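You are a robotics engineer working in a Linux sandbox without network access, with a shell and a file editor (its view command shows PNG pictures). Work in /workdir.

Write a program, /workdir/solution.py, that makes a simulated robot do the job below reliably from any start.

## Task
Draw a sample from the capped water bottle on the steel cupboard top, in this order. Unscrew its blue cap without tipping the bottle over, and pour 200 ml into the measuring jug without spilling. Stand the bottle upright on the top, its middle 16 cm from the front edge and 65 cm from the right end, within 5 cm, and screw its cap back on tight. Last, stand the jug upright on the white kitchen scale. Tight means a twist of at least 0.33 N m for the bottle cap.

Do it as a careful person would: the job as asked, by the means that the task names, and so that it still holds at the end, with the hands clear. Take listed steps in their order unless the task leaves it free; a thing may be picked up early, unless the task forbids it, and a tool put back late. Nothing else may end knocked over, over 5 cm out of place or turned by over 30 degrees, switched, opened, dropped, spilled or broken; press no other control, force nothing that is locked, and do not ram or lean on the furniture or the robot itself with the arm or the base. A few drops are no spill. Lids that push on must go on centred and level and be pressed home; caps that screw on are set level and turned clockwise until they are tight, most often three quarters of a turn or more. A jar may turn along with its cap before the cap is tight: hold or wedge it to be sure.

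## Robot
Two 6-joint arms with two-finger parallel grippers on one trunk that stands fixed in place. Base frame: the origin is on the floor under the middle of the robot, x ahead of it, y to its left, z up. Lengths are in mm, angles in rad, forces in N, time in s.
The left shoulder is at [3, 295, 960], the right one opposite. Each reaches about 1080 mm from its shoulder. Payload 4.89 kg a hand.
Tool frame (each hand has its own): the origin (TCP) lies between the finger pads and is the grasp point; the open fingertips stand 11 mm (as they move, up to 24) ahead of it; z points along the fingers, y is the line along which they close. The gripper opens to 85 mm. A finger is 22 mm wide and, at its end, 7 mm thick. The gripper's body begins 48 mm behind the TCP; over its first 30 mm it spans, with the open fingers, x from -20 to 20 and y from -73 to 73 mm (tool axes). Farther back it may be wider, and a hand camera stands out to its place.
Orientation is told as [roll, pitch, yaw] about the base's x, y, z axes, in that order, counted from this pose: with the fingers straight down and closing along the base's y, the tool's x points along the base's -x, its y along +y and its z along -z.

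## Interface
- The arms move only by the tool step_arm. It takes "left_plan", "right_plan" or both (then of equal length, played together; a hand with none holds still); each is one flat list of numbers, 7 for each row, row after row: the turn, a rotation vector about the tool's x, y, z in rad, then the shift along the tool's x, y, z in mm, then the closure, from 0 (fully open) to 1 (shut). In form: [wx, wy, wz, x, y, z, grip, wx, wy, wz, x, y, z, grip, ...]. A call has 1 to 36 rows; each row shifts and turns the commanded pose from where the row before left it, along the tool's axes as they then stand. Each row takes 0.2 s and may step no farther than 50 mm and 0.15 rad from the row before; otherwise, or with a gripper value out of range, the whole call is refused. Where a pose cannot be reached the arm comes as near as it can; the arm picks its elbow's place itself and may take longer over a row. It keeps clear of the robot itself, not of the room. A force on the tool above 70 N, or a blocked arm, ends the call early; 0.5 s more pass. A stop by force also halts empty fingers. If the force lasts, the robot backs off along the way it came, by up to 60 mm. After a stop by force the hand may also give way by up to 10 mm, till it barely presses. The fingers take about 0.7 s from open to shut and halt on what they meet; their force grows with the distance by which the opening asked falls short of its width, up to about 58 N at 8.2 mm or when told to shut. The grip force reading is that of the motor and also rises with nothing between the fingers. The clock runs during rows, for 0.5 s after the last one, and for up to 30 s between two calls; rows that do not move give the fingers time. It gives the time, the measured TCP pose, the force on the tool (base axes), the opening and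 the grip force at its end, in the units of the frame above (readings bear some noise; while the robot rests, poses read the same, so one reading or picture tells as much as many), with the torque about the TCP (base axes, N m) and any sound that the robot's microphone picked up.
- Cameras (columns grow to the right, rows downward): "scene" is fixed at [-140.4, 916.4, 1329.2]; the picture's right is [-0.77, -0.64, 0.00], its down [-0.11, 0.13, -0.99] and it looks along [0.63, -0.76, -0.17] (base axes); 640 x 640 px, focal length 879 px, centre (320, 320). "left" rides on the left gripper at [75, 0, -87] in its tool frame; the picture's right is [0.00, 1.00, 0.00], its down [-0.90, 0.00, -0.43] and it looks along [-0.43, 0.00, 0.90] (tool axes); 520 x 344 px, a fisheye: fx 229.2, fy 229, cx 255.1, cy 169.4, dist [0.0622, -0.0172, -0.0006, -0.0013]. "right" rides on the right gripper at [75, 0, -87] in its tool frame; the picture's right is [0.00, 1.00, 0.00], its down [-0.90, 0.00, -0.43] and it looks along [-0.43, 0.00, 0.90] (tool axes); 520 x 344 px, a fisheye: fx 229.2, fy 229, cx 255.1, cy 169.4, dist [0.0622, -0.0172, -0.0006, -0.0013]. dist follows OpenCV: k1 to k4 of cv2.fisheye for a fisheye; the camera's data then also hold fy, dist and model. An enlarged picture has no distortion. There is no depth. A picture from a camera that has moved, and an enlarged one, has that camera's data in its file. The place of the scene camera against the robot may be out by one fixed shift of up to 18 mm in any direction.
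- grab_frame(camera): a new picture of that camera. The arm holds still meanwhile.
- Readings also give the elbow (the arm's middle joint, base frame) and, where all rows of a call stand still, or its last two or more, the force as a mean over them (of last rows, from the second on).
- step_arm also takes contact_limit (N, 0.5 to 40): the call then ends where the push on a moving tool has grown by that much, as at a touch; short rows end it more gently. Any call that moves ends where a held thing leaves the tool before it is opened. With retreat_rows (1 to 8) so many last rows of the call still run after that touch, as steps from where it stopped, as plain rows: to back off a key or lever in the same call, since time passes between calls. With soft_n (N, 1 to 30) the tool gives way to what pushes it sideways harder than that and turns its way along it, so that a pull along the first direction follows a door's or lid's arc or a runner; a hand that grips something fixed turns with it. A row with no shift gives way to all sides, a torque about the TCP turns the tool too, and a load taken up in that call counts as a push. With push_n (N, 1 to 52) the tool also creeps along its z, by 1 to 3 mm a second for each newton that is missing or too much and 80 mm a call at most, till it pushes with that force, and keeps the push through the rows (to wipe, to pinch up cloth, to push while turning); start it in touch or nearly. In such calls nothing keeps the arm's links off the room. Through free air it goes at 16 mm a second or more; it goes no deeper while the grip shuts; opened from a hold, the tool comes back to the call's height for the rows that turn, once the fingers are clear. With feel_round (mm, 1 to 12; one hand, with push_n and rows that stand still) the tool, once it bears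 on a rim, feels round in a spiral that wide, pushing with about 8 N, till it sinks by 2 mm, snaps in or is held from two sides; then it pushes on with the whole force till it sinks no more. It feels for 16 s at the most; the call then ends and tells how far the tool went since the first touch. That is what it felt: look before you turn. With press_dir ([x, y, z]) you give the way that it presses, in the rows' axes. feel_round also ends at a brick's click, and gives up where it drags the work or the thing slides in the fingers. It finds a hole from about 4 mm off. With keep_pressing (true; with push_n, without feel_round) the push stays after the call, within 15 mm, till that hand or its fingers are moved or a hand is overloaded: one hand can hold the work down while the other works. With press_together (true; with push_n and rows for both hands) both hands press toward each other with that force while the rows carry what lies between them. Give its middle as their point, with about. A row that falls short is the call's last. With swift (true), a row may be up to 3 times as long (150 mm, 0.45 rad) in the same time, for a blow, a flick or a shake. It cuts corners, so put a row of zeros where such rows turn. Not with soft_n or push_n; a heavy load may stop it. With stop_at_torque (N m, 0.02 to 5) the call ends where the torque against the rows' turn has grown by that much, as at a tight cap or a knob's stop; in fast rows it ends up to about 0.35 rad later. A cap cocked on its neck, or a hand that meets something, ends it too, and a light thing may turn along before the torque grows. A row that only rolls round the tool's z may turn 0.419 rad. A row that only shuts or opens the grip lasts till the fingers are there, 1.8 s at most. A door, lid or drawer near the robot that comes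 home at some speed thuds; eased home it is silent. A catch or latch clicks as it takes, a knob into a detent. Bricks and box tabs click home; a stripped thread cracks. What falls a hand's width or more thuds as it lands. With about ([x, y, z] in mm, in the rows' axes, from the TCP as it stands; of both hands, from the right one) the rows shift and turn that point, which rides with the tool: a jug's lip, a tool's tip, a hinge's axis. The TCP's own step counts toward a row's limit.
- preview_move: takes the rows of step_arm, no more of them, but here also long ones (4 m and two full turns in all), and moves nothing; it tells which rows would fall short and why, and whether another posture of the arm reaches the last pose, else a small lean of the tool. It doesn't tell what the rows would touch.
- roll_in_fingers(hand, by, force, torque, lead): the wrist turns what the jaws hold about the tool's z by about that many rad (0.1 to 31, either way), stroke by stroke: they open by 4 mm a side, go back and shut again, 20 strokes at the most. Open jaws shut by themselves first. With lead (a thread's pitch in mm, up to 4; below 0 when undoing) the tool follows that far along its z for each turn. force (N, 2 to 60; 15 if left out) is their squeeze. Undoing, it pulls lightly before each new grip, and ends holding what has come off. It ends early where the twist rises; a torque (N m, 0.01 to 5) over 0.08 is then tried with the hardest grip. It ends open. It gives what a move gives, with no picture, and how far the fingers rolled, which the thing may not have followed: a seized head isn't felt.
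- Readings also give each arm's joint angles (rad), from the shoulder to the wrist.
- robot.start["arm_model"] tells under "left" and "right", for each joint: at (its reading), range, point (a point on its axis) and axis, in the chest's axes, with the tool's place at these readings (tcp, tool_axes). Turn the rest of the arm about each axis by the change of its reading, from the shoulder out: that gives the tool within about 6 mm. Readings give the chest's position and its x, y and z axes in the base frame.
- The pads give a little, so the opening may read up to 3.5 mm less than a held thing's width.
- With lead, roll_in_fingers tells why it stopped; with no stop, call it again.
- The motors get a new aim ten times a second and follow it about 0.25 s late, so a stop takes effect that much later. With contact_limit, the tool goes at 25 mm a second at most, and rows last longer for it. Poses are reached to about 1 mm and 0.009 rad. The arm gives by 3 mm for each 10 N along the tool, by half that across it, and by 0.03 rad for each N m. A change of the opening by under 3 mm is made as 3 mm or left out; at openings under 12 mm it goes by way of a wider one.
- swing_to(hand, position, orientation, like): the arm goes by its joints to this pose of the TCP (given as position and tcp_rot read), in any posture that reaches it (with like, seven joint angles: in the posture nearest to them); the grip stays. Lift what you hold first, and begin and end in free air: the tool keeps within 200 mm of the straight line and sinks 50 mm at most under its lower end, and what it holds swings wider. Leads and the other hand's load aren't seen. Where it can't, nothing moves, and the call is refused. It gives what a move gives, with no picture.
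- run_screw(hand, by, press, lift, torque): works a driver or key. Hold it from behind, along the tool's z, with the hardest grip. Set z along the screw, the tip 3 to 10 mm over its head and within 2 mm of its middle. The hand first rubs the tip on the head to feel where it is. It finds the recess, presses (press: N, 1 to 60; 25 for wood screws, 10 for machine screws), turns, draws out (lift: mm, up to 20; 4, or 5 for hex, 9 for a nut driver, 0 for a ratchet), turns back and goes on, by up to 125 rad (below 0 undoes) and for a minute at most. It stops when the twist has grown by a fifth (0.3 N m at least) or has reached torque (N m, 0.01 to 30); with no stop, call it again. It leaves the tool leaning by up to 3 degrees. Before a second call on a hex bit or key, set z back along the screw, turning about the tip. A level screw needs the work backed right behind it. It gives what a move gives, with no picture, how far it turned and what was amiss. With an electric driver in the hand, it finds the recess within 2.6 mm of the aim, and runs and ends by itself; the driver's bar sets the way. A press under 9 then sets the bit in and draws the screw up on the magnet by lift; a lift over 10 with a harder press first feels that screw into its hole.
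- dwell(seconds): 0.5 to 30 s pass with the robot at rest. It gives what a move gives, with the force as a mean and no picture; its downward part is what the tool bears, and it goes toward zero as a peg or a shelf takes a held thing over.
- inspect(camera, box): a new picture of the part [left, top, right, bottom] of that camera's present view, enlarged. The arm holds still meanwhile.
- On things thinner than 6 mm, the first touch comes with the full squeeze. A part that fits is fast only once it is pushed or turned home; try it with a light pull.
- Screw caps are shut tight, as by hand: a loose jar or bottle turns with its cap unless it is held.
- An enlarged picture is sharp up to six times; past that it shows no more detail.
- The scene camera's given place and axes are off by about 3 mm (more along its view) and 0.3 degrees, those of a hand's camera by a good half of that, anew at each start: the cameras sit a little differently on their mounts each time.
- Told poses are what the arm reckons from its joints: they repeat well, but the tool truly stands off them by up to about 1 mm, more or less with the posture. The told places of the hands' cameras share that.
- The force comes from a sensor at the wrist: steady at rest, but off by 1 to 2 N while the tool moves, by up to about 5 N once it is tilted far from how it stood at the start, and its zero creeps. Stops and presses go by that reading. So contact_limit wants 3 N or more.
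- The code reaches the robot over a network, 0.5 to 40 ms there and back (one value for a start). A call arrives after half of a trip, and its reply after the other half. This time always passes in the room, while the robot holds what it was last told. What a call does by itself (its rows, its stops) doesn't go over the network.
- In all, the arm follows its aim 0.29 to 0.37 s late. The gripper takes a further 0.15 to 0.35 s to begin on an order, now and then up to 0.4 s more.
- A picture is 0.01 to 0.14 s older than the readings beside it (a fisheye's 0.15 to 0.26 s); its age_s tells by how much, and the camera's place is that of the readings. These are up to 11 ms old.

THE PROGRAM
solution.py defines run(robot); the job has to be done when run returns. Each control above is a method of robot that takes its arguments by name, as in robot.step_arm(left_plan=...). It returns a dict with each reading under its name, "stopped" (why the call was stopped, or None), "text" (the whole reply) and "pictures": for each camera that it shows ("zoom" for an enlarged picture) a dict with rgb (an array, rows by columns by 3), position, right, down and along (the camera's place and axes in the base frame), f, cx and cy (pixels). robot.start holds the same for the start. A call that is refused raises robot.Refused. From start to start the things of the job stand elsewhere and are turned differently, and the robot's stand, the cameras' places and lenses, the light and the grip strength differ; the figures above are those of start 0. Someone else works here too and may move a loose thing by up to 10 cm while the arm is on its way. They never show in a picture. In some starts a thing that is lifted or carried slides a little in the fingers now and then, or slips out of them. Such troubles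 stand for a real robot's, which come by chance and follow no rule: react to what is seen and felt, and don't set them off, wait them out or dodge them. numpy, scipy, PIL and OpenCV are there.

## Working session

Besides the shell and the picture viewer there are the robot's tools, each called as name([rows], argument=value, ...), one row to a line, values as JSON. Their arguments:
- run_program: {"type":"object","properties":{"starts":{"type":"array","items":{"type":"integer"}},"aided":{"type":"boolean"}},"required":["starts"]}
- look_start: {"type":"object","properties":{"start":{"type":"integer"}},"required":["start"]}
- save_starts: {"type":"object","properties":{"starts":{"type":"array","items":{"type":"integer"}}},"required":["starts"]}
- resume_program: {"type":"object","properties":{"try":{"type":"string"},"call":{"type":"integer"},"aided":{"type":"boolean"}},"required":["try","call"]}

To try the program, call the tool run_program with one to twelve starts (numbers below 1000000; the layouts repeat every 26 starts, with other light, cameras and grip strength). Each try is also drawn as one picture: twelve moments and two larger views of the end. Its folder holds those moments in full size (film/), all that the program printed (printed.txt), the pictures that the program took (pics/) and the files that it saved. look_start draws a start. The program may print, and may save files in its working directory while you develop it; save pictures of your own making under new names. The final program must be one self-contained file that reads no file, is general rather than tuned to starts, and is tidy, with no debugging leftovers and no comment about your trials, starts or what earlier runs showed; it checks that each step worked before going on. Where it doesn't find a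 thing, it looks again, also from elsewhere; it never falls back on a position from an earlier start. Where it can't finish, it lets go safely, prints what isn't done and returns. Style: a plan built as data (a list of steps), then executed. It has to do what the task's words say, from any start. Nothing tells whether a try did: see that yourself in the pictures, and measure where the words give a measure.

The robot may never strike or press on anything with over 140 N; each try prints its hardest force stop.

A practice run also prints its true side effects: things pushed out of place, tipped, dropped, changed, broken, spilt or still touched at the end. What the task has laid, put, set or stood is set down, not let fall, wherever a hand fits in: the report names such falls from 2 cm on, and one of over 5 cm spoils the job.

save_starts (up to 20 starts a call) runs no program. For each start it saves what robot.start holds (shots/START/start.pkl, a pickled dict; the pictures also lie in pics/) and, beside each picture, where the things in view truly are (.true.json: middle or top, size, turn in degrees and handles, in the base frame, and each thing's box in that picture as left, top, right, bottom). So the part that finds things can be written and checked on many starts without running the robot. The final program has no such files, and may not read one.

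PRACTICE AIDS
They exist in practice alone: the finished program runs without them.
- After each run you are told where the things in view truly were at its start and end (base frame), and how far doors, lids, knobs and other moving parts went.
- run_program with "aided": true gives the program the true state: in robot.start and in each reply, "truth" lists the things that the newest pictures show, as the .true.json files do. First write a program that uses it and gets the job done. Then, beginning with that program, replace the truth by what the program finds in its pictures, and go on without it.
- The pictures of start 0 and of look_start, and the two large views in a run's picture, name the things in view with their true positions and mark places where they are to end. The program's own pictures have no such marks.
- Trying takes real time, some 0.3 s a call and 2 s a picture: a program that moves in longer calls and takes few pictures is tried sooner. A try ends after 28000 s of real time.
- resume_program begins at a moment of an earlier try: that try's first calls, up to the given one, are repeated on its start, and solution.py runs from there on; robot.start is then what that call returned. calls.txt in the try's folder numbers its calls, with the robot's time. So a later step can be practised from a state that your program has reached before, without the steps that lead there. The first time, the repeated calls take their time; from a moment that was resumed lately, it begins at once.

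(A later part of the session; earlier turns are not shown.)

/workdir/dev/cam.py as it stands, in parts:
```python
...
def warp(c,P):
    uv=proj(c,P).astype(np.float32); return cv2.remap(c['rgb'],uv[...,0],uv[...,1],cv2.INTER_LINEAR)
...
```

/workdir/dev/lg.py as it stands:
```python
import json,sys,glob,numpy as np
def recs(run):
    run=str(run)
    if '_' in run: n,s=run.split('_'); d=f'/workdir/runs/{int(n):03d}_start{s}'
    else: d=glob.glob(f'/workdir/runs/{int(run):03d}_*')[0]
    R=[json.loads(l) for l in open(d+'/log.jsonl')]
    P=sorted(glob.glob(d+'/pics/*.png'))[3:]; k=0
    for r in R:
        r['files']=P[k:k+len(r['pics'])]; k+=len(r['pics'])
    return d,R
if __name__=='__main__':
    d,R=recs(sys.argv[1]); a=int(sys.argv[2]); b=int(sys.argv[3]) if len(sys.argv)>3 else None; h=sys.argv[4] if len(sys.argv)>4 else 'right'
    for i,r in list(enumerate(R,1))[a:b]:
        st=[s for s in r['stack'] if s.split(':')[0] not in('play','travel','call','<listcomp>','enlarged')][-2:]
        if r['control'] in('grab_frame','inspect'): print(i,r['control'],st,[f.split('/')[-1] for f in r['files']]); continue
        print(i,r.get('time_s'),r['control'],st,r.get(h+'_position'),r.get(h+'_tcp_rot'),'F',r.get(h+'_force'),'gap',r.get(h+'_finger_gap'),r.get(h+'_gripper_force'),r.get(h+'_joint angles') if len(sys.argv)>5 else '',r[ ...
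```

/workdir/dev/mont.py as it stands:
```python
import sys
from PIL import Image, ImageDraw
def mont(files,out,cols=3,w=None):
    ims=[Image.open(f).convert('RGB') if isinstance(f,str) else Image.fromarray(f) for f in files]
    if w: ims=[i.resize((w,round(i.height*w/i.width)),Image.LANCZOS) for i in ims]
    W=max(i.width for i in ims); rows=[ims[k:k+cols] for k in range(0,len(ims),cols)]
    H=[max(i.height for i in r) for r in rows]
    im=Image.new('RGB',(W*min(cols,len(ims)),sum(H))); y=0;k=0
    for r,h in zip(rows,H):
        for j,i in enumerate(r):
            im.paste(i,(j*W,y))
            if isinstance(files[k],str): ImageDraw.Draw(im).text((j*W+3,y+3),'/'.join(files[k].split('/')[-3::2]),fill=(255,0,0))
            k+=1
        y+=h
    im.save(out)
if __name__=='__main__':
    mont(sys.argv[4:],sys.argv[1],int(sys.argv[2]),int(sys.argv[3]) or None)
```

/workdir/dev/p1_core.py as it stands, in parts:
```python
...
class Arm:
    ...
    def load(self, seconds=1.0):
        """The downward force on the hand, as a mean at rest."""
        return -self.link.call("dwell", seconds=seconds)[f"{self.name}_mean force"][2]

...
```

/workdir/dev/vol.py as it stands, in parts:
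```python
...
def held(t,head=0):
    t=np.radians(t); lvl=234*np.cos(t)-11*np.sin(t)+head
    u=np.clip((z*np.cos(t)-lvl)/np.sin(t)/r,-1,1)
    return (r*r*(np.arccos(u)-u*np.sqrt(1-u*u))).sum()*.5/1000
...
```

View /tmp/a.png

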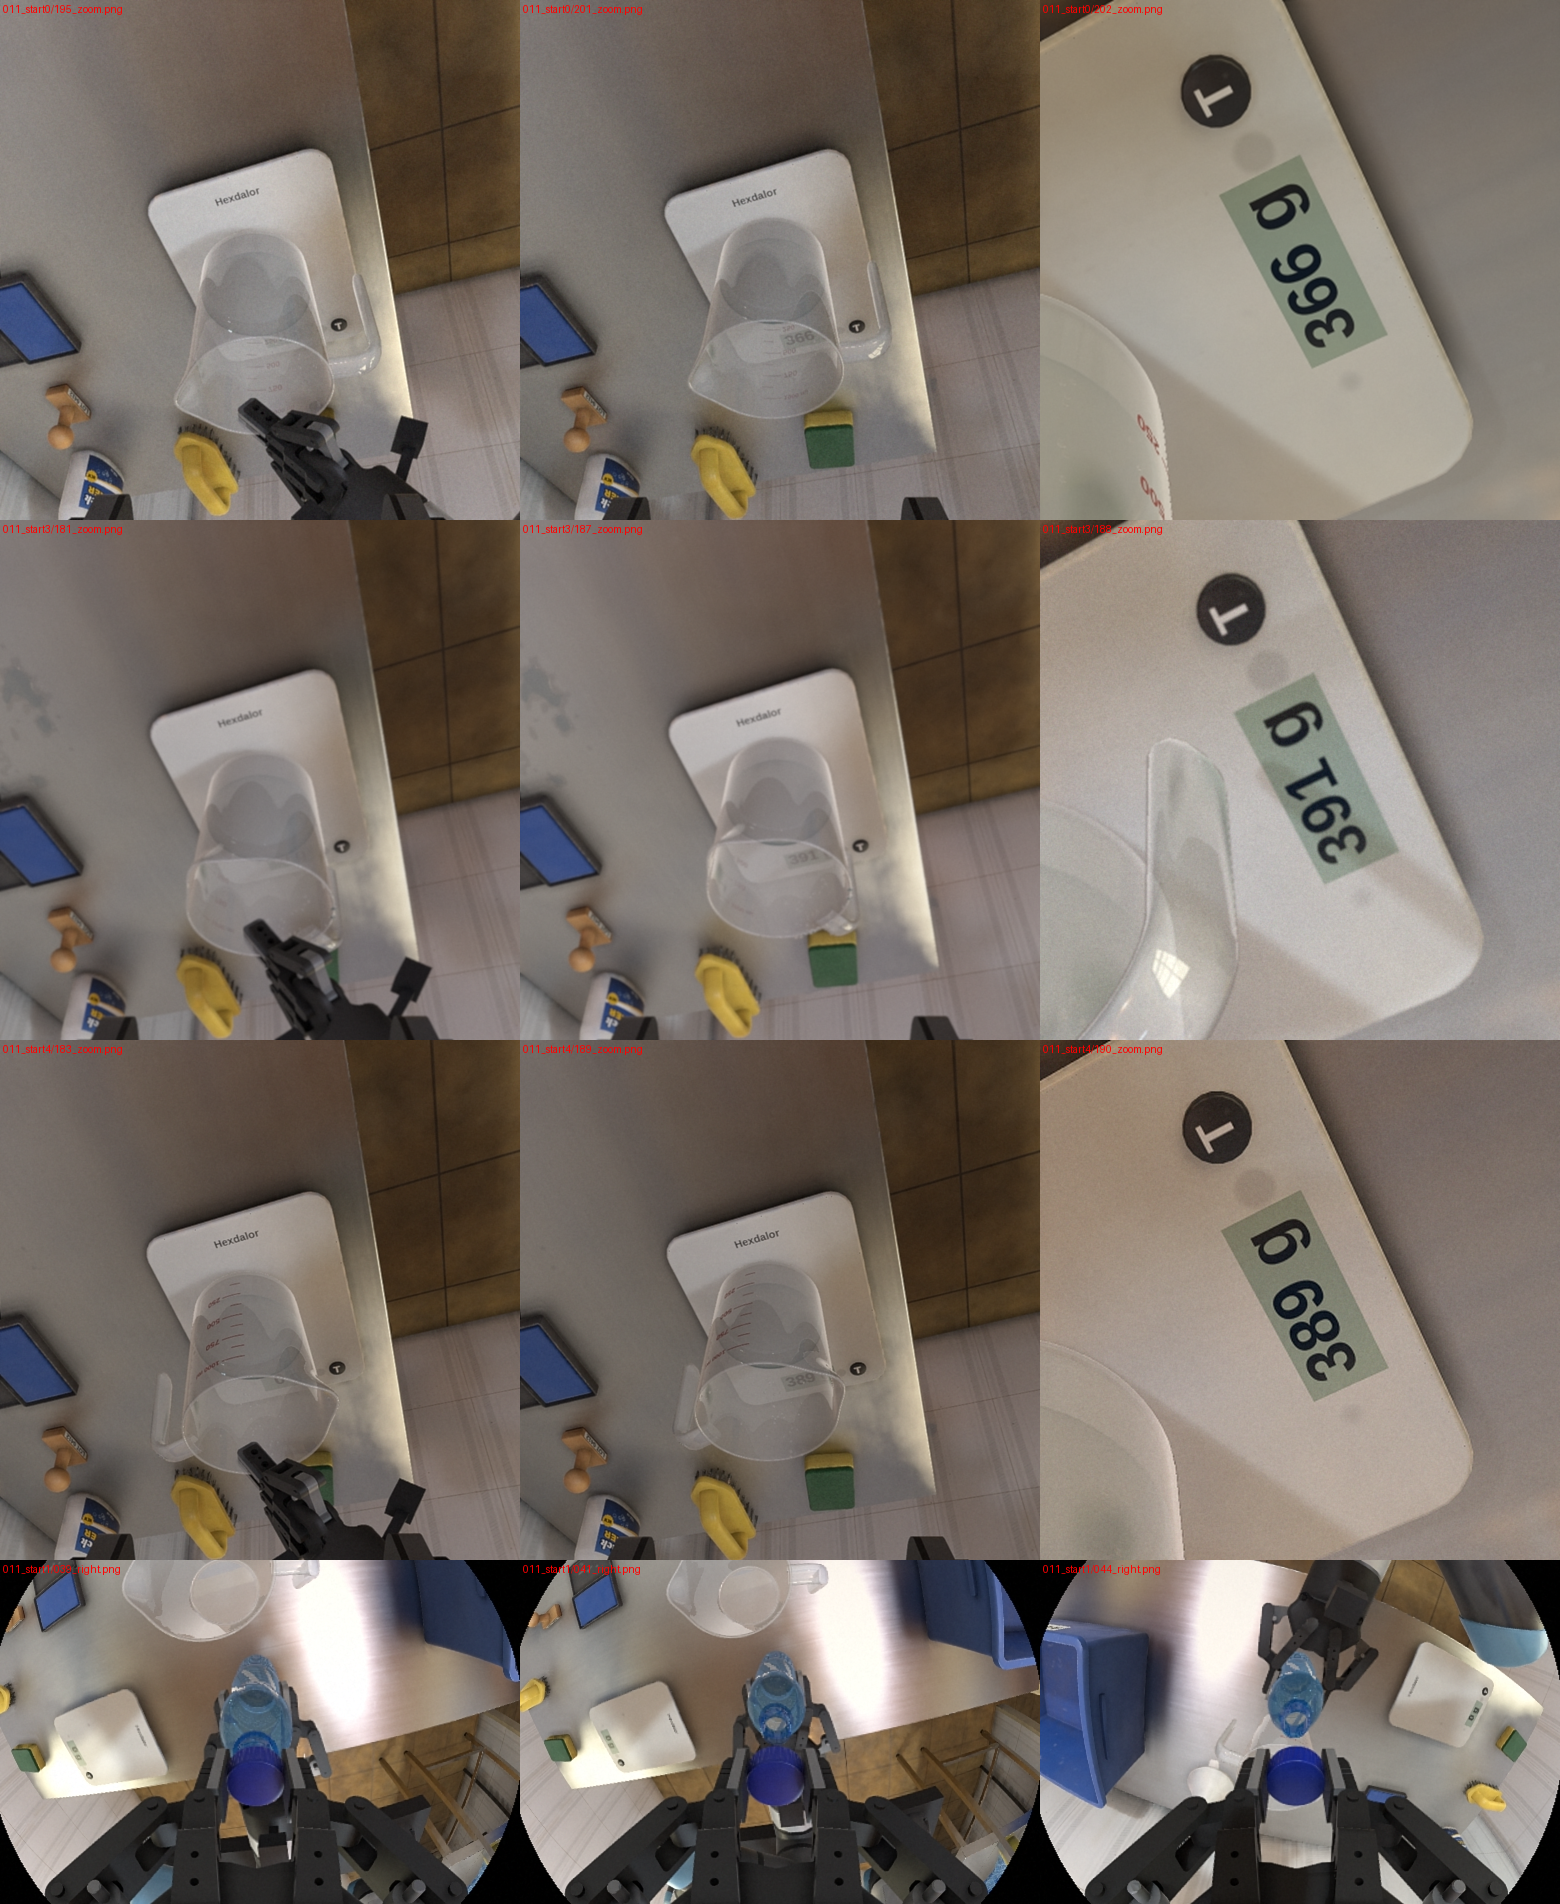

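```bash
cd /workdir/dev; cat > slip.py <<'E'
import sys,numpy as np
from lg import recs
from scipy.spatial.transform import Rotation as Ro
FD=np.diag([-1.,1,-1])
def pose(st,h): return np.array(st[h+'_position']),Ro.from_euler('xyz',st[h+'_tcp_rot']).as_matrix()@FD
if __name__=='__main__':
  for run in sys.argv[1:]:
    d,R=recs(run); st={}; last={}; print('=====',run)
    for i,r in enumerate(R,1):
        st.update({k:v for k,v in r.items() if v is not None})
        ex=[e for e in r['extra'] if 'heard' in e or 'left the' in e]
        if ex: print(i,ex,r['stack'][-4:])
        for t in r.get('truth') or []:
            n=t['name']
            if n not in('capped water bottle','measuring jug','bottle cap'): continue
            c=np.array(t['centre']); held=None
            for h in ('left','right'):
                if h+'_position' not in st: continue
                p,A=pose(st,h)
                if st[h+'_gripper_force']>12 and np.linalg.norm(c-p)<(30 if 'cap'==n[-3:] else 100 if 'jug' in n else 45) and (h=='right')==(n[-3:]=='cap'): held=(h,(c-p)@A)
            v=held[1] if held else c
            key=(held is not None)
            if n not in last or last[n][0]!=key or np.linalg.norm(last[n][1]-v)>(1.8 if key else 3):
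                if n=='bottle cap' and not key and 'left_gripper_force' in st and st['left_gripper_force']>12 and st['right_gripper_force']<12: continue
                print(i,st['time_s'],n,'HELD' if key else 'at',v.round(1),'yaw',t['yaw'],'tilt',t.get('tilt'),[s.split(':')[0] for s in r['stack']][1:3]); last[n]=(key,v)
E
python3 slip.py 11_0 11_1 11_3 11_4
```

```text
===== 11_0
1 2.7 capped water bottle at [ 752.  -81. 1017.] yaw -71.0 tilt 0 ['move', 'travel']
1 2.7 measuring jug at [996.  27. 972.] yaw -178.0 tilt 0 ['move', 'travel']
3 6.3 bottle cap at [ 752.  -81. 1130.] yaw -71.0 tilt 0 ['swing']
20 28.7 capped water bottle HELD [-20.6   0.2   1.3] yaw -71.0 tilt 0 ['set_jaws', 'play']
29 37.1 capped water bottle at [ 721.  -81. 1017.] yaw -70.0 tilt 0 ['set_bottle_down', 'set_jaws']
29 37.1 bottle cap at [ 721.  -81. 1130.] yaw -70.0 tilt 0 ['set_bottle_down', 'set_jaws']
31 40.1 capped water bottle HELD [-21.    0.3   1.8] yaw -70.0 tilt 0 ['set_bottle_down', 'set_jaws']
41 102.5 bottle cap HELD [-0.3 -0.   9.5] yaw 84.0 tilt 1 []
47 113.8 bottle cap HELD [-0.9  0.3  7.8] yaw -40.0 tilt 34 ['look_at_jug', 'move']
119 239.9 capped water bottle at [ 709. -156. 1017.] yaw -66.0 tilt 0 ['set_bottle_down', 'set_jaws']
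121 242.9 capped water bottle HELD [-21.4  -0.2  11.2] yaw -66.0 tilt 0 ['set_bottle_down', 'set_jaws']
140 314.5 capped water bottle at [ 709. -157. 1017.] yaw -68.0 tilt 0 ['set_jaws', 'play']
140 314.5 bottle cap at [ 709. -157. 1130.] yaw -69.0 tilt 0 ['set_jaws', 'play']
158 343.3 measuring jug HELD [ 53.6 -55.2  41.8] yaw 170.0 tilt 2 ['set_jaws', 'play']
159 345.3 measuring jug HELD [ 54.3 -54.   43. ] yaw 170.0 tilt 3 ['move', 'travel']
168 360.2 measuring jug at [657. 194. 990.] yaw 175.0 tilt 0 ['set_jaws', 'play']
===== 11_1
1 2.7 capped water bottle at [ 709.  -91. 1017.] yaw -33.0 tilt 0 ['move', 'travel']
1 2.7 measuring jug at [837. -90. 972.] yaw -98.0 tilt 0 ['move', 'travel']
1 2.7 bottle cap at [ 709.  -91. 1130.] yaw -33.0 tilt 0 ['move', 'travel']
20 27.6 capped water bottle HELD [-21.5  -1.1   1.8] yaw -34.0 tilt 0 ['set_jaws', 'play']
30 89.5 bottle cap HELD [-0.2 -0.4  8.5] yaw 115.0 tilt 0 []
36 ['heard: thud', 'stopped in row 9 (right hand): the held thing left the tool; the commanded pose is now the measured one'] ['look_at_jug:563', 'move:377', 'travel:364', 'play:342']
36 100.9 bottle cap at [ 539. -246.  999.] yaw -53.0 tilt 88 ['look_at_jug', 'move']
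===== 11_3
1 2.7 capped water bottle at [ 713.  -94. 1017.] yaw 28.0 tilt 0 ['move', 'travel']
1 2.7 measuring jug at [894.  23. 972.] yaw 99.0 tilt 0 ['move', 'travel']
1 2.7 bottle cap at [ 713.  -94. 1130.] yaw 28.0 tilt 0 ['move', 'travel']
21 29.5 capped water bottle HELD [-21.3   0.6   1.1] yaw 28.0 tilt 0 ['set_jaws', 'play']
31 92.1 bottle cap HELD [-0.4  0.1  9.4] yaw 170.0 tilt 0 []
35 101.1 bottle cap HELD [-0.5  0.1  5.4] yaw 17.0 tilt 0 ['move', 'travel']
40 106.1 capped water bottle HELD [-26.4   1.6   1.1] yaw 29.0 tilt 1 ['move', 'travel']
60 138.1 capped water bottle HELD [-24.5   1.6   0.9] yaw 10.0 tilt 78 ['move', 'travel']
97 214.5 bottle cap HELD [-0.6  0.1  1.6] yaw 0.0 tilt 0 ['move', 'travel']
101 221.4 capped water bottle HELD [-26.9   1.4   0.5] yaw 29.0 tilt 1 ['set_bottle_down', 'picture']
105 226.3 capped water bottle at [ 698. -153. 1017.] yaw 29.0 tilt 0 ['set_bottle_down', 'set_jaws']
108 230.4 capped water bottle HELD [-21.5   0.5   2. ] yaw 30.0 tilt 0 ['set_bottle_down', 'set_jaws']
114 245.2 bottle cap HELD [-0.5  0.3 -0.5] yaw -77.0 tilt 0 ['centre_over', 'move']
119 294.7 capped water bottle HELD [-21.    0.5  -0.4] yaw 40.0 tilt 0 []
120 296.2 bottle cap HELD [0.9 0.2 4. ] yaw -129.0 tilt 0 ['set_jaws', 'play']
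127 306.0 capped water bottle at [ 699. -150. 1017.] yaw 39.0 tilt 0 ['set_jaws', 'play']
127 306.0 bottle cap at [ 699. -150. 1130.] yaw -131.0 tilt 0 ['set_jaws', 'play']
145 334.4 measuring jug HELD [ 42.5 -42.5  52.5] yaw 93.0 tilt 0 ['set_jaws', 'play']
155 350.1 measuring jug at [663. 206. 990.] yaw 117.0 tilt 0 ['set_jaws', 'play']
===== 11_4
1 2.3 capped water bottle at [ 696.  -94. 1017.] yaw 64.0 tilt 0 ['move', 'travel']
1 2.3 measuring jug at [861. -14. 972.] yaw -14.0 tilt 0 ['move', 'travel']
1 2.3 bottle cap at [ 696.  -94. 1130.] yaw 64.0 tilt 0 ['move', 'travel']
23 30.2 capped water bottle HELD [-21.2  -1.2   2.1] yaw 64.0 tilt 1 ['set_jaws', 'play']
35 93.0 bottle cap HELD [-0.5  0.3  8.7] yaw -144.0 tilt 0 []
108 226.2 capped water bottle at [ 701. -151. 1017.] yaw 63.0 tilt 0 ['set_bottle_down', 'set_jaws']
110 229.4 capped water bottle HELD [-21.2  -0.3   2.8] yaw 64.0 tilt 0 ['set_bottle_down', 'set_jaws']
122 292.4 capped water bottle HELD [-20.3  -0.8   1.2] yaw 61.0 tilt 1 ['set_jaws', 'play']
123 294.4 bottle cap HELD [1.4 0.6 8.6] yaw 53.0 tilt 1 ['travel', 'play']
129 302.3 capped water bottle at [ 700. -150. 1017.] yaw 59.0 tilt 0 ['set_jaws', 'play']
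129 302.3 bottle cap at [ 700. -150. 1130.] yaw 53.0 tilt 0 ['set_jaws', 'play']
147 330.4 measuring jug HELD [ 25.4 -45.7  64.2] yaw 4.0 tilt 1 ['set_jaws', 'play']
152 339.7 measuring jug HELD [ 23.3 -45.4  70.9] yaw 10.0 tilt 4 ['move', 'travel']
157 345.5 measuring jug at [691. 196. 990.] yaw 17.0 tilt 0 ['set_jaws', 'play']
```

```bash
cd /workdir/dev; python3 - <<'E'
from lg import recs
from mont import mont
for run in ('11_0','11_3'):
    d,R=recs(run)
    F=[r['files'][0] for r in R if r['control']=='grab_frame' and r['args']['camera']=='left' and any(s.split(':')[0] in('pour','take_bottle','stand_bottle') for s in r['stack'])]
    print(len(F)); mont(F,f'/tmp/{run}.png',3,None)
E
```

```text
17
17
```

View /tmp/11_0.png

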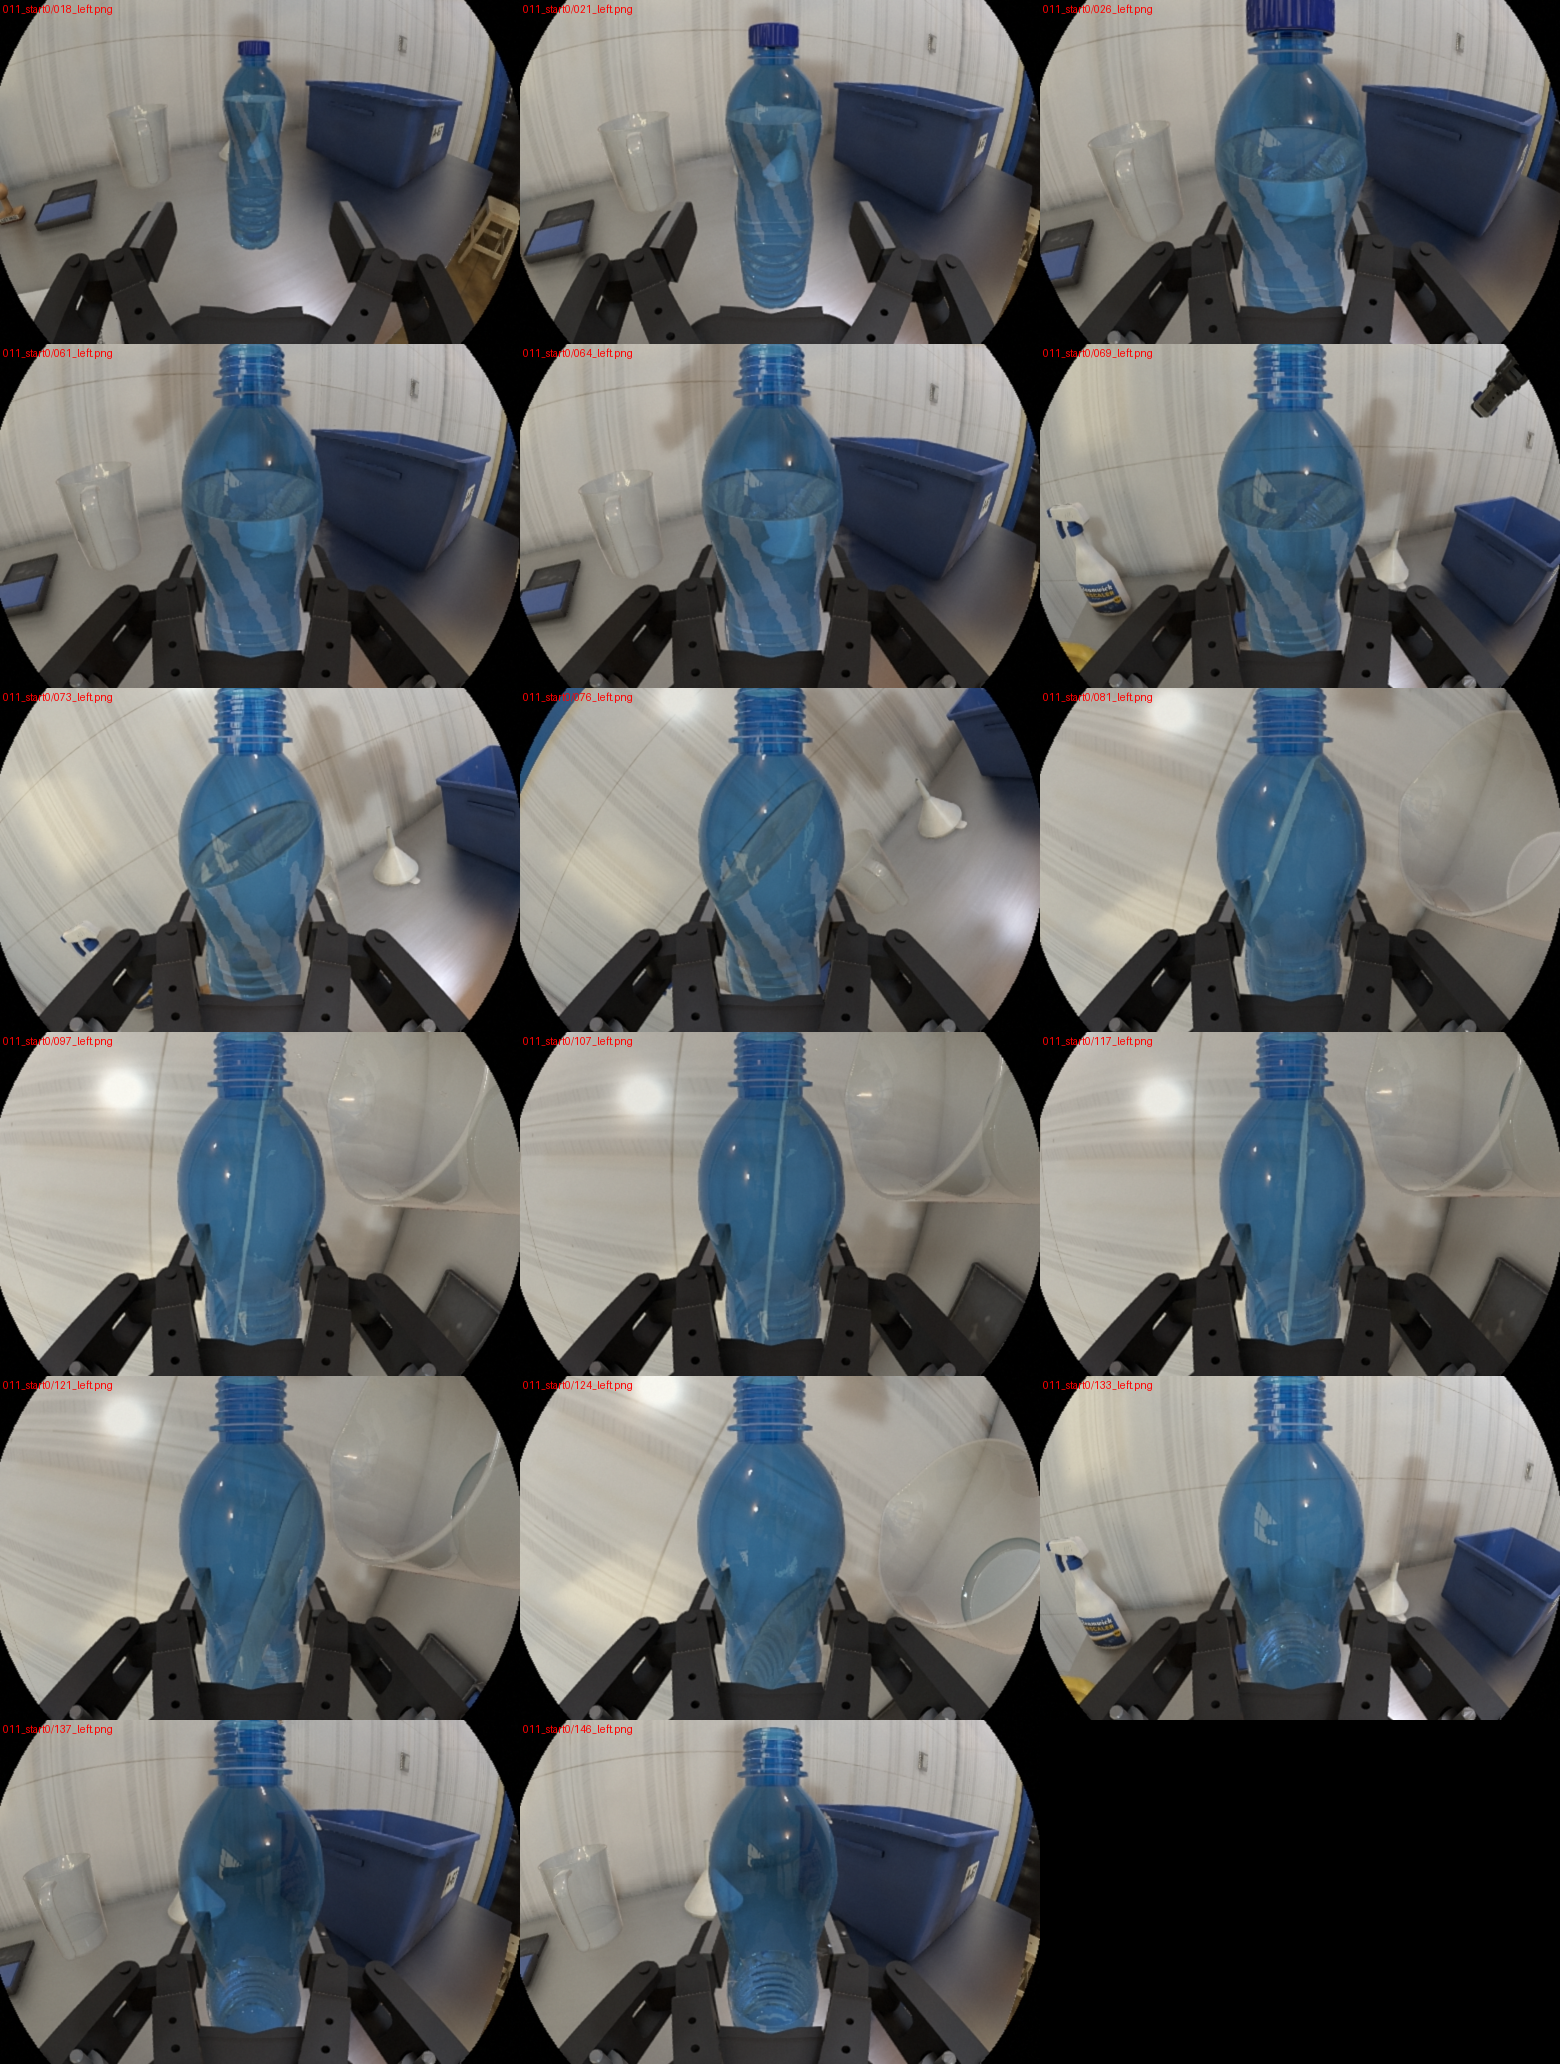

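```bash
cd /workdir/dev; python3 - <<'E'
from lg import recs
from slip import pose
import numpy as np
d,R=recs('11_0'); st={}
for i,r in enumerate(R,1):
    st.update({k:v for k,v in r.items() if v is not None})
    if 18<=i<=33 or 110<=i<=123 or i in(50,60,70,80,90,100):
        t=[t for t in r.get('truth') or [] if t['name']=='capped water bottle']
        p,A=pose(st,'left')
        print(i,r['control'],[s.split(':')[0] for s in r['stack']][1:3],p,st['left_finger_gap'],st['left_force'],st['left_torque'],[(x['centre'],x['tilt'],((np.array(x['centre'])-p)@A).round(1)) for x in t])
E
```

```text
18 step_arm ['move', 'travel'] [ 752.1  -80.3 1037.4] 85.2 [-1.4, 2.2, 4.0] [0.28, 0.47, -0.17] [([752.0, -81.0, 1017.0], 0, array([-20.4,   0.7,   0.3]))]
19 dwell ['load'] [ 752.1  -80.2 1037.5] 85.2 [-1.1, 2.1, 4.0] [0.28, 0.46, -0.2] [([752.0, -81.0, 1017.0], 0, array([-20.5,   0.7,   0.3]))]
20 step_arm ['set_jaws', 'play'] [ 752.   -80.2 1037.6] 51.5 [-1.8, 2.1, 3.8] [0.21, 0.47, -0.18] [([753.0, -81.0, 1017.0], 0, array([-20.6,   0.2,   1.3]))]
21 grab_frame ['picture', 'picture'] [ 752.   -80.2 1037.6] 51.5 [-1.8, 2.1, 3.8] [0.21, 0.47, -0.18] [([753.0, -81.0, 1017.0], 0, array([-20.6,   0.2,   1.3]))]
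22 step_arm ['move', 'travel'] [ 752.6  -80.1 1053.5] 48.4 [-0.1, 1.6, -1.3] [0.29, 0.43, -0.2] [([754.0, -81.0, 1033.0], 0, array([-20.5,   0.1,   1.7]))]
23 grab_frame ['picture', 'picture'] [ 752.6  -80.1 1053.5] 48.4 [-0.1, 1.6, -1.3] [0.29, 0.43, -0.2] [([754.0, -81.0, 1033.0], 0, array([-20.5,   0.1,   1.7]))]
24 step_arm ['set_bottle_down', 'move'] [ 720.   -79.1 1053.8] 48.4 [-0.6, 1.9, -1.5] [0.3, 0.44, -0.23] [([721.0, -80.0, 1033.0], 0, array([-20.8,   0.3,   1.4]))]
25 step_arm ['set_bottle_down', 'move'] [ 720.1  -79.2 1053.8] 48.4 [-0.5, 2.1, -1.3] [0.31, 0.45, -0.25] [([721.0, -80.0, 1033.0], 0, array([-20.8,   0.2,   1.2]))]
26 grab_frame ['set_bottle_down', 'picture'] [ 720.1  -79.2 1053.8] 48.4 [-0.5, 2.1, -1.3] [0.31, 0.45, -0.25] [([721.0, -80.0, 1033.0], 0, array([-20.8,   0.2,   1.2]))]
27 step_arm ['set_bottle_down', 'move'] [ 720.7  -79.4 1045.2] 48.4 [-0.6, 2.0, -0.7] [0.33, 0.53, -0.22] [([722.0, -80.0, 1024.0], 0, array([-21.2,  -0.1,   1.4]))]
28 step_arm ['set_bottle_down', 'feel'] [ 720.2  -79.9 1037.8] 48.4 [-0.6, 1.8, 1.1] [0.28, 0.46, -0.22] [([721.0, -81.0, 1017.0], 0, array([-20.8,   0.5,   1.2]))]
29 step_arm ['set_bottle_down', 'set_jaws'] [ 720.1  -80.  1037. ] 70.1 [-0.9, 1.9, 4.6] [0.33, 0.53, -0.18] [([721.0, -81.0, 1017.0], 0, array([-20. ,   0.4,   1.3]))]
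30 step_arm ['set_bottle_down', 'move'] [ 720.   -79.7 1037.9] 70.1 [-1.2, 2.3, 4.4] [0.32, 0.49, -0.2] [([721.0, -81.0, 1017.0], 0, array([-20.9,   0.6,   1.5]))]
31 step_arm ['set_bottle_down', 'set_jaws'] [ 719.5  -79.9 1038. ] 48.4 [-1.8, 2.3, 6.9] [0.39, 0.47, -0.25] [([721.0, -81.0, 1017.0], 0, array([-21. ,   0.3,   1.8]))]
32 grab_frame ['set_bottle_down', 'picture'] [ 719.5  -79.9 1038. ] 48.4 [-1.8, 2.3, 6.9] [0.39, 0.47, -0.25] [([721.0, -81.0, 1017.0], 0, array([-21. ,   0.3,   1.8]))]
33 step_arm ['set_jaws', 'play'] [ 719.5  -79.9 1038. ] 48.4 [-1.8, 2.3, 6.8] [0.34, 0.44, -0.26] [([721.0, -81.0, 1017.0], 0, array([-21. ,   0.3,   1.8]))]
50 step_arm ['move', 'travel'] [ 717.9  -79.6 1051.3] 47.7 [-0.8, 1.4, -2.2] [0.24, 0.35, -0.12] [([719.0, -81.0, 1031.0], 1, array([-20.3,   0.5,   1.4]))]
60 step_arm ['move', 'travel'] [ 729.1  130.4 1209.3] 47.7 [-0.3, 1.5, -1.5] [-0.03, 0.53, -0.2] [([736.0, 144.0, 1195.0], 45, array([-20.7,  -0.4,   3.1]))]
70 step_arm ['move', 'travel'] [1013.9  125.2 1085.6] 48.7 [-0.1, 1.7, -1.1] [-0.1, 0.55, -0.21] [([1020.0, 145.0, 1082.0], 79, array([-20.9,  -0.5,   2.6]))]
80 step_arm ['move', 'travel'] [1014.   126.2 1089.2] 48.0 [0.3, 1.8, 0.1] [-0.05, 0.53, -0.26] [([1020.0, 146.0, 1088.0], 85, array([-20.6,  -0.7,   2.5]))]
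90 dwell ['load'] [1013.8  126.9 1091.4] 47.7 [0.0, 2.9, 0.7] [-0.01, 0.56, -0.4] [([1020.0, 147.0, 1090.0], 86, array([-20.9,  -0.1,   2.6]))]
100 step_arm ['move', 'travel'] [1011.   114.4 1109.8] 47.7 [-0.1, 1.7, 0.5] [-0.08, 0.54, -0.25] [([1017.0, 132.0, 1100.0], 60, array([-20.8,  -0.7,   2.9]))]
110 grab_frame ['picture', 'picture'] [ 730.   129.9 1209.6] 47.7 [-0.2, 2.6, 1.3] [0.17, 0.58, -0.37] [([732.0, 129.0, 1189.0], 4, array([-20.6,   0.4,   2.2]))]
111 step_arm ['set_bottle_down', 'move'] [ 699.8 -150.1 1210. ] 47.7 [-0.3, 2.7, 0.7] [0.29, 0.46, -0.32] [([702.0, -151.0, 1189.0], 4, array([-21. ,  -0.2,   2.3]))]
112 step_arm ['set_bottle_down', 'move'] [ 699.5 -150.6 1053.1] 47.7 [-0.7, 1.6, 1.4] [0.33, 0.53, -0.16] [([702.0, -152.0, 1032.0], 4, array([-21.1,   0.1,   2.8]))]
113 grab_frame ['set_bottle_down', 'picture'] [ 699.5 -150.6 1053.1] 47.7 [-0.7, 1.6, 1.4] [0.33, 0.53, -0.16] [([702.0, -152.0, 1032.0], 4, array([-21.1,   0.1,   2.8]))]
114 step_arm ['set_bottle_down', 'move'] [ 699.9 -150.7 1045.8] 47.7 [-0.8, 1.7, 0.4] [0.27, 0.41, -0.16] [([702.0, -152.0, 1025.0], 3, array([-20.8,   0.1,   2.5]))]
115 step_arm ['set_bottle_down', 'move'] [ 700.  -150.6 1045.4] 47.7 [-0.8, 1.7, 0.8] [0.3, 0.47, -0.17] [([702.0, -152.0, 1024.0], 3, array([-21.4,   0.2,   2.5]))]
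116 step_arm ['set_bottle_down', 'move'] [ 700.  -150.6 1045.4] 47.7 [-0.4, 1.5, 0.9] [0.3, 0.48, -0.16] [([702.0, -152.0, 1024.0], 3, array([-21.4,   0.2,   2.5]))]
117 step_arm ['set_bottle_down', 'move'] [ 700.  -150.6 1045.4] 47.7 [-0.3, 1.7, 0.7] [0.29, 0.46, -0.2] [([702.0, -152.0, 1024.0], 3, array([-21.4,   0.2,   2.5]))]
118 step_arm ['set_bottle_down', 'feel'] [ 700.  -149.7 1039.5] 47.7 [-0.4, 1.7, 1.4] [0.28, 0.46, -0.2] [([702.0, -151.0, 1018.0], 4, array([-21.5,   0.1,   2.3]))]
119 step_arm ['set_bottle_down', 'set_jaws'] [ 700.  -149.6 1039.5] 70.1 [-0.7, 2.1, 3.7] [0.27, 0.41, -0.21] [([709.0, -156.0, 1017.0], 0, array([-22.5,   1. ,  10.9]))]
120 step_arm ['set_bottle_down', 'move'] [ 700.6 -150.7 1038.2] 70.1 [-0.9, 2.5, 3.7] [0.28, 0.42, -0.26] [([709.0, -156.0, 1017.0], 0, array([-21.2,   0.4,   9.9]))]
121 step_arm ['set_bottle_down', 'set_jaws'] [ 700.2 -150.4 1038.3] 48.0 [-1.7, 2.3, 6.4] [0.28, 0.37, -0.24] [([710.0, -156.0, 1017.0], 0, array([-21.4,  -0.2,  11.2]))]
122 grab_frame ['set_bottle_down', 'picture'] [ 700.2 -150.4 1038.3] 48.0 [-1.7, 2.3, 6.4] [0.28, 0.37, -0.24] [([710.0, -156.0, 1017.0], 0, array([-21.4,  -0.2,  11.2]))]
123 step_arm ['move', 'travel'] [ 700.2 -150.4 1038.3] 48.0 [-1.2, 2.1, 7.6] [0.33, 0.44, -0.29] [([710.0, -156.0, 1017.0], 0, array([-21.4,  -0.2,  11.1]))]
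```

```bash
cd /workdir/dev; python3 - <<'E'
from lg import recs
from mont import mont
F=[]
for run in ('11_0','11_3','11_4'):
    d,R=recs(run)
    f=[r['files'][0] for r in R if r['control']=='inspect' and r['args']['camera']=='right' and not any(s.split(':')[0] in('centre_over',) for s in r['stack'])]
    print(len(f)); F+=f[:9]
mont(F[:18],f'/tmp/a.png',5,400)
E
```

```text
11
11
11
```

View /tmp/a.png

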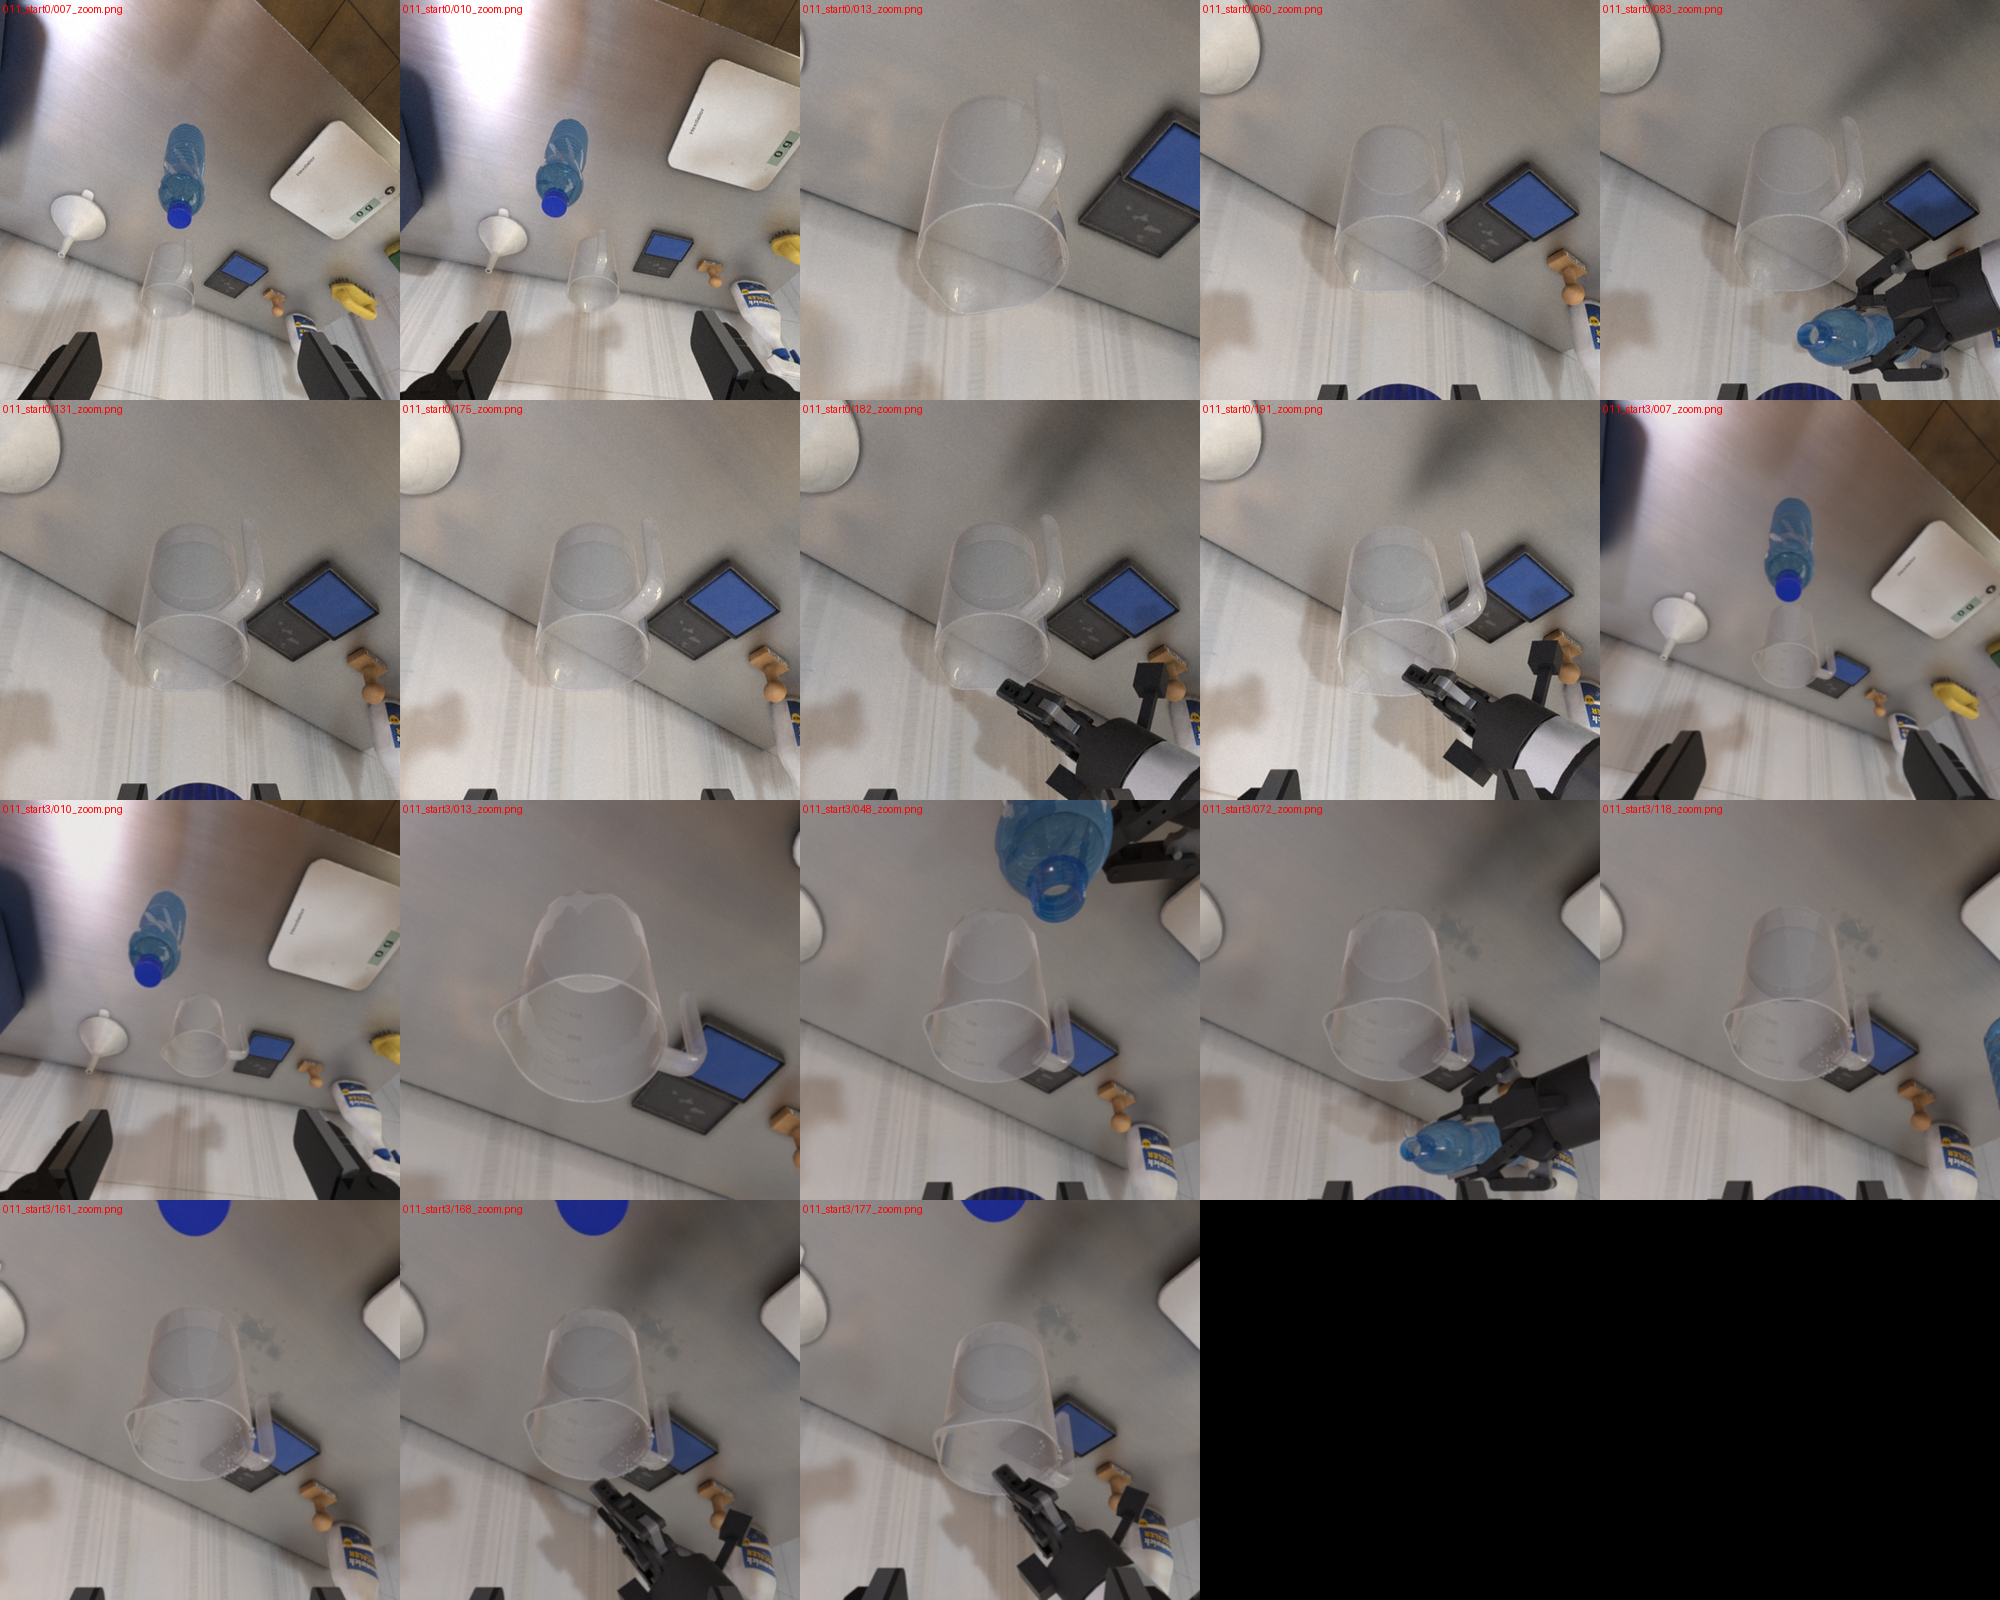

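```bash
cd /workdir/dev; python3 - <<'E'
import json,glob,numpy as np,collections
T=collections.defaultdict(dict)
for s in range(26):
    for f in glob.glob(f'../shots/{s}/pics/*.true.json'):
        for t in json.load(open(f))['things']: T[s][t['name']]=t
names=sorted({n for s in T for n in T[s]}); print(names)
for s in T:
    top=T[s]['packing cupboard top']['top']
    def g(n): 
        t=T[s].get(n); return None if not t else ([int(v) for v in (t.get('centre') or t['top'])[:2]],int(t['yaw']))
    print(s,top,[g(n) for n in names if any(k in n for k in('crate','funnel','water','jug','bin','box'))or n=='kitchen scale'])
for n in names:
    for s in T:
        if n in T[s]: print(n,T[s][n].get('size')); break
E
```

```text
['bottle cap', 'capped water bottle', 'kitchen scale', 'kitchen scale pan', 'kitchen scale tare button', 'measuring jug', 'packing cupboard top']
0 [842.0, -100.0, 900.0] [([752, -81], -71), None, ([996, 27], -178)]
1 [842.0, -100.0, 900.0] [([709, -91], -33), None, ([837, -90], -98)]
2 [842.0, -50.0, 900.0] [([685, -37], 52), None, ([860, 20], 18)]
3 [842.0, -100.0, 900.0] [([713, -94], 28), ([665, 212], 180), ([894, 23], 99)]
4 [842.0, -100.0, 900.0] [([696, -94], 64), None, ([861, -14], -14)]
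5 [842.0, -150.0, 900.0] [([724, -130], -92), ([665, 162], 180), ([956, -29], -154)]
6 [842.0, -100.0, 900.0] [([732, -70], 45), None, ([982, 50], 5)]
7 [842.0, -150.0, 900.0] [([745, -124], 143), None, ([927, -58], 75)]
8 [842.0, -150.0, 900.0] [([718, -115], -15), None, ([886, -66], -115)]
9 [842.0, -100.0, 900.0] [([685, -69], -26), None, ([785, 70], 180)]
10 [842.0, -50.0, 900.0] [([700, -30], 180), ([665, 262], 180), ([872, 23], 23)]
11 [842.0, -100.0, 900.0] [([714, -64], -123), None, ([970, 18], -86)]
12 [842.0, -100.0, 900.0] [([739, -71], 140), None, ([963, -11], 17)]Traceback (most recent call last):
  File "<stdin>", line 8, in <module>
KeyError: 'packing cupboard top'
```

```bash
cd /workdir/dev; python3 - <<'E'
import numpy as np,cv2
from cam import *
from mont import mont
out=[]
for run in ('011_start0','011_start1'):
  for f in ('002_right.png','011_right.png'):
    c=load(f'../runs/{run}/pics/'+f)
    X,Y=np.meshgrid(np.arange(1200,450,-1.5),np.arange(700,-900,-1.5),indexing='ij')
    im=warp(c,np.stack([X,Y,X*0+900],-1)).copy()
    for x in range(500,1200,100): cv2.putText(im,str(x),(0,int((1200-x)/1.5)),0,.4,(255,0,0)); cv2.line(im,(0,int((1200-x)/1.5)),(1066,int((1200-x)/1.5)),(255,0,0),1) if 0 else None
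    for y in range(-800,700,100): cv2.putText(im,'|'+str(y),(int((700-y)/1.5),12),0,.4,(255,0,0))
    out+=[im,c['rgb']]
mont([out[0],out[1],out[2],out[3]],'/tmp/a.png',2)
E
```

```text
(no output)
```

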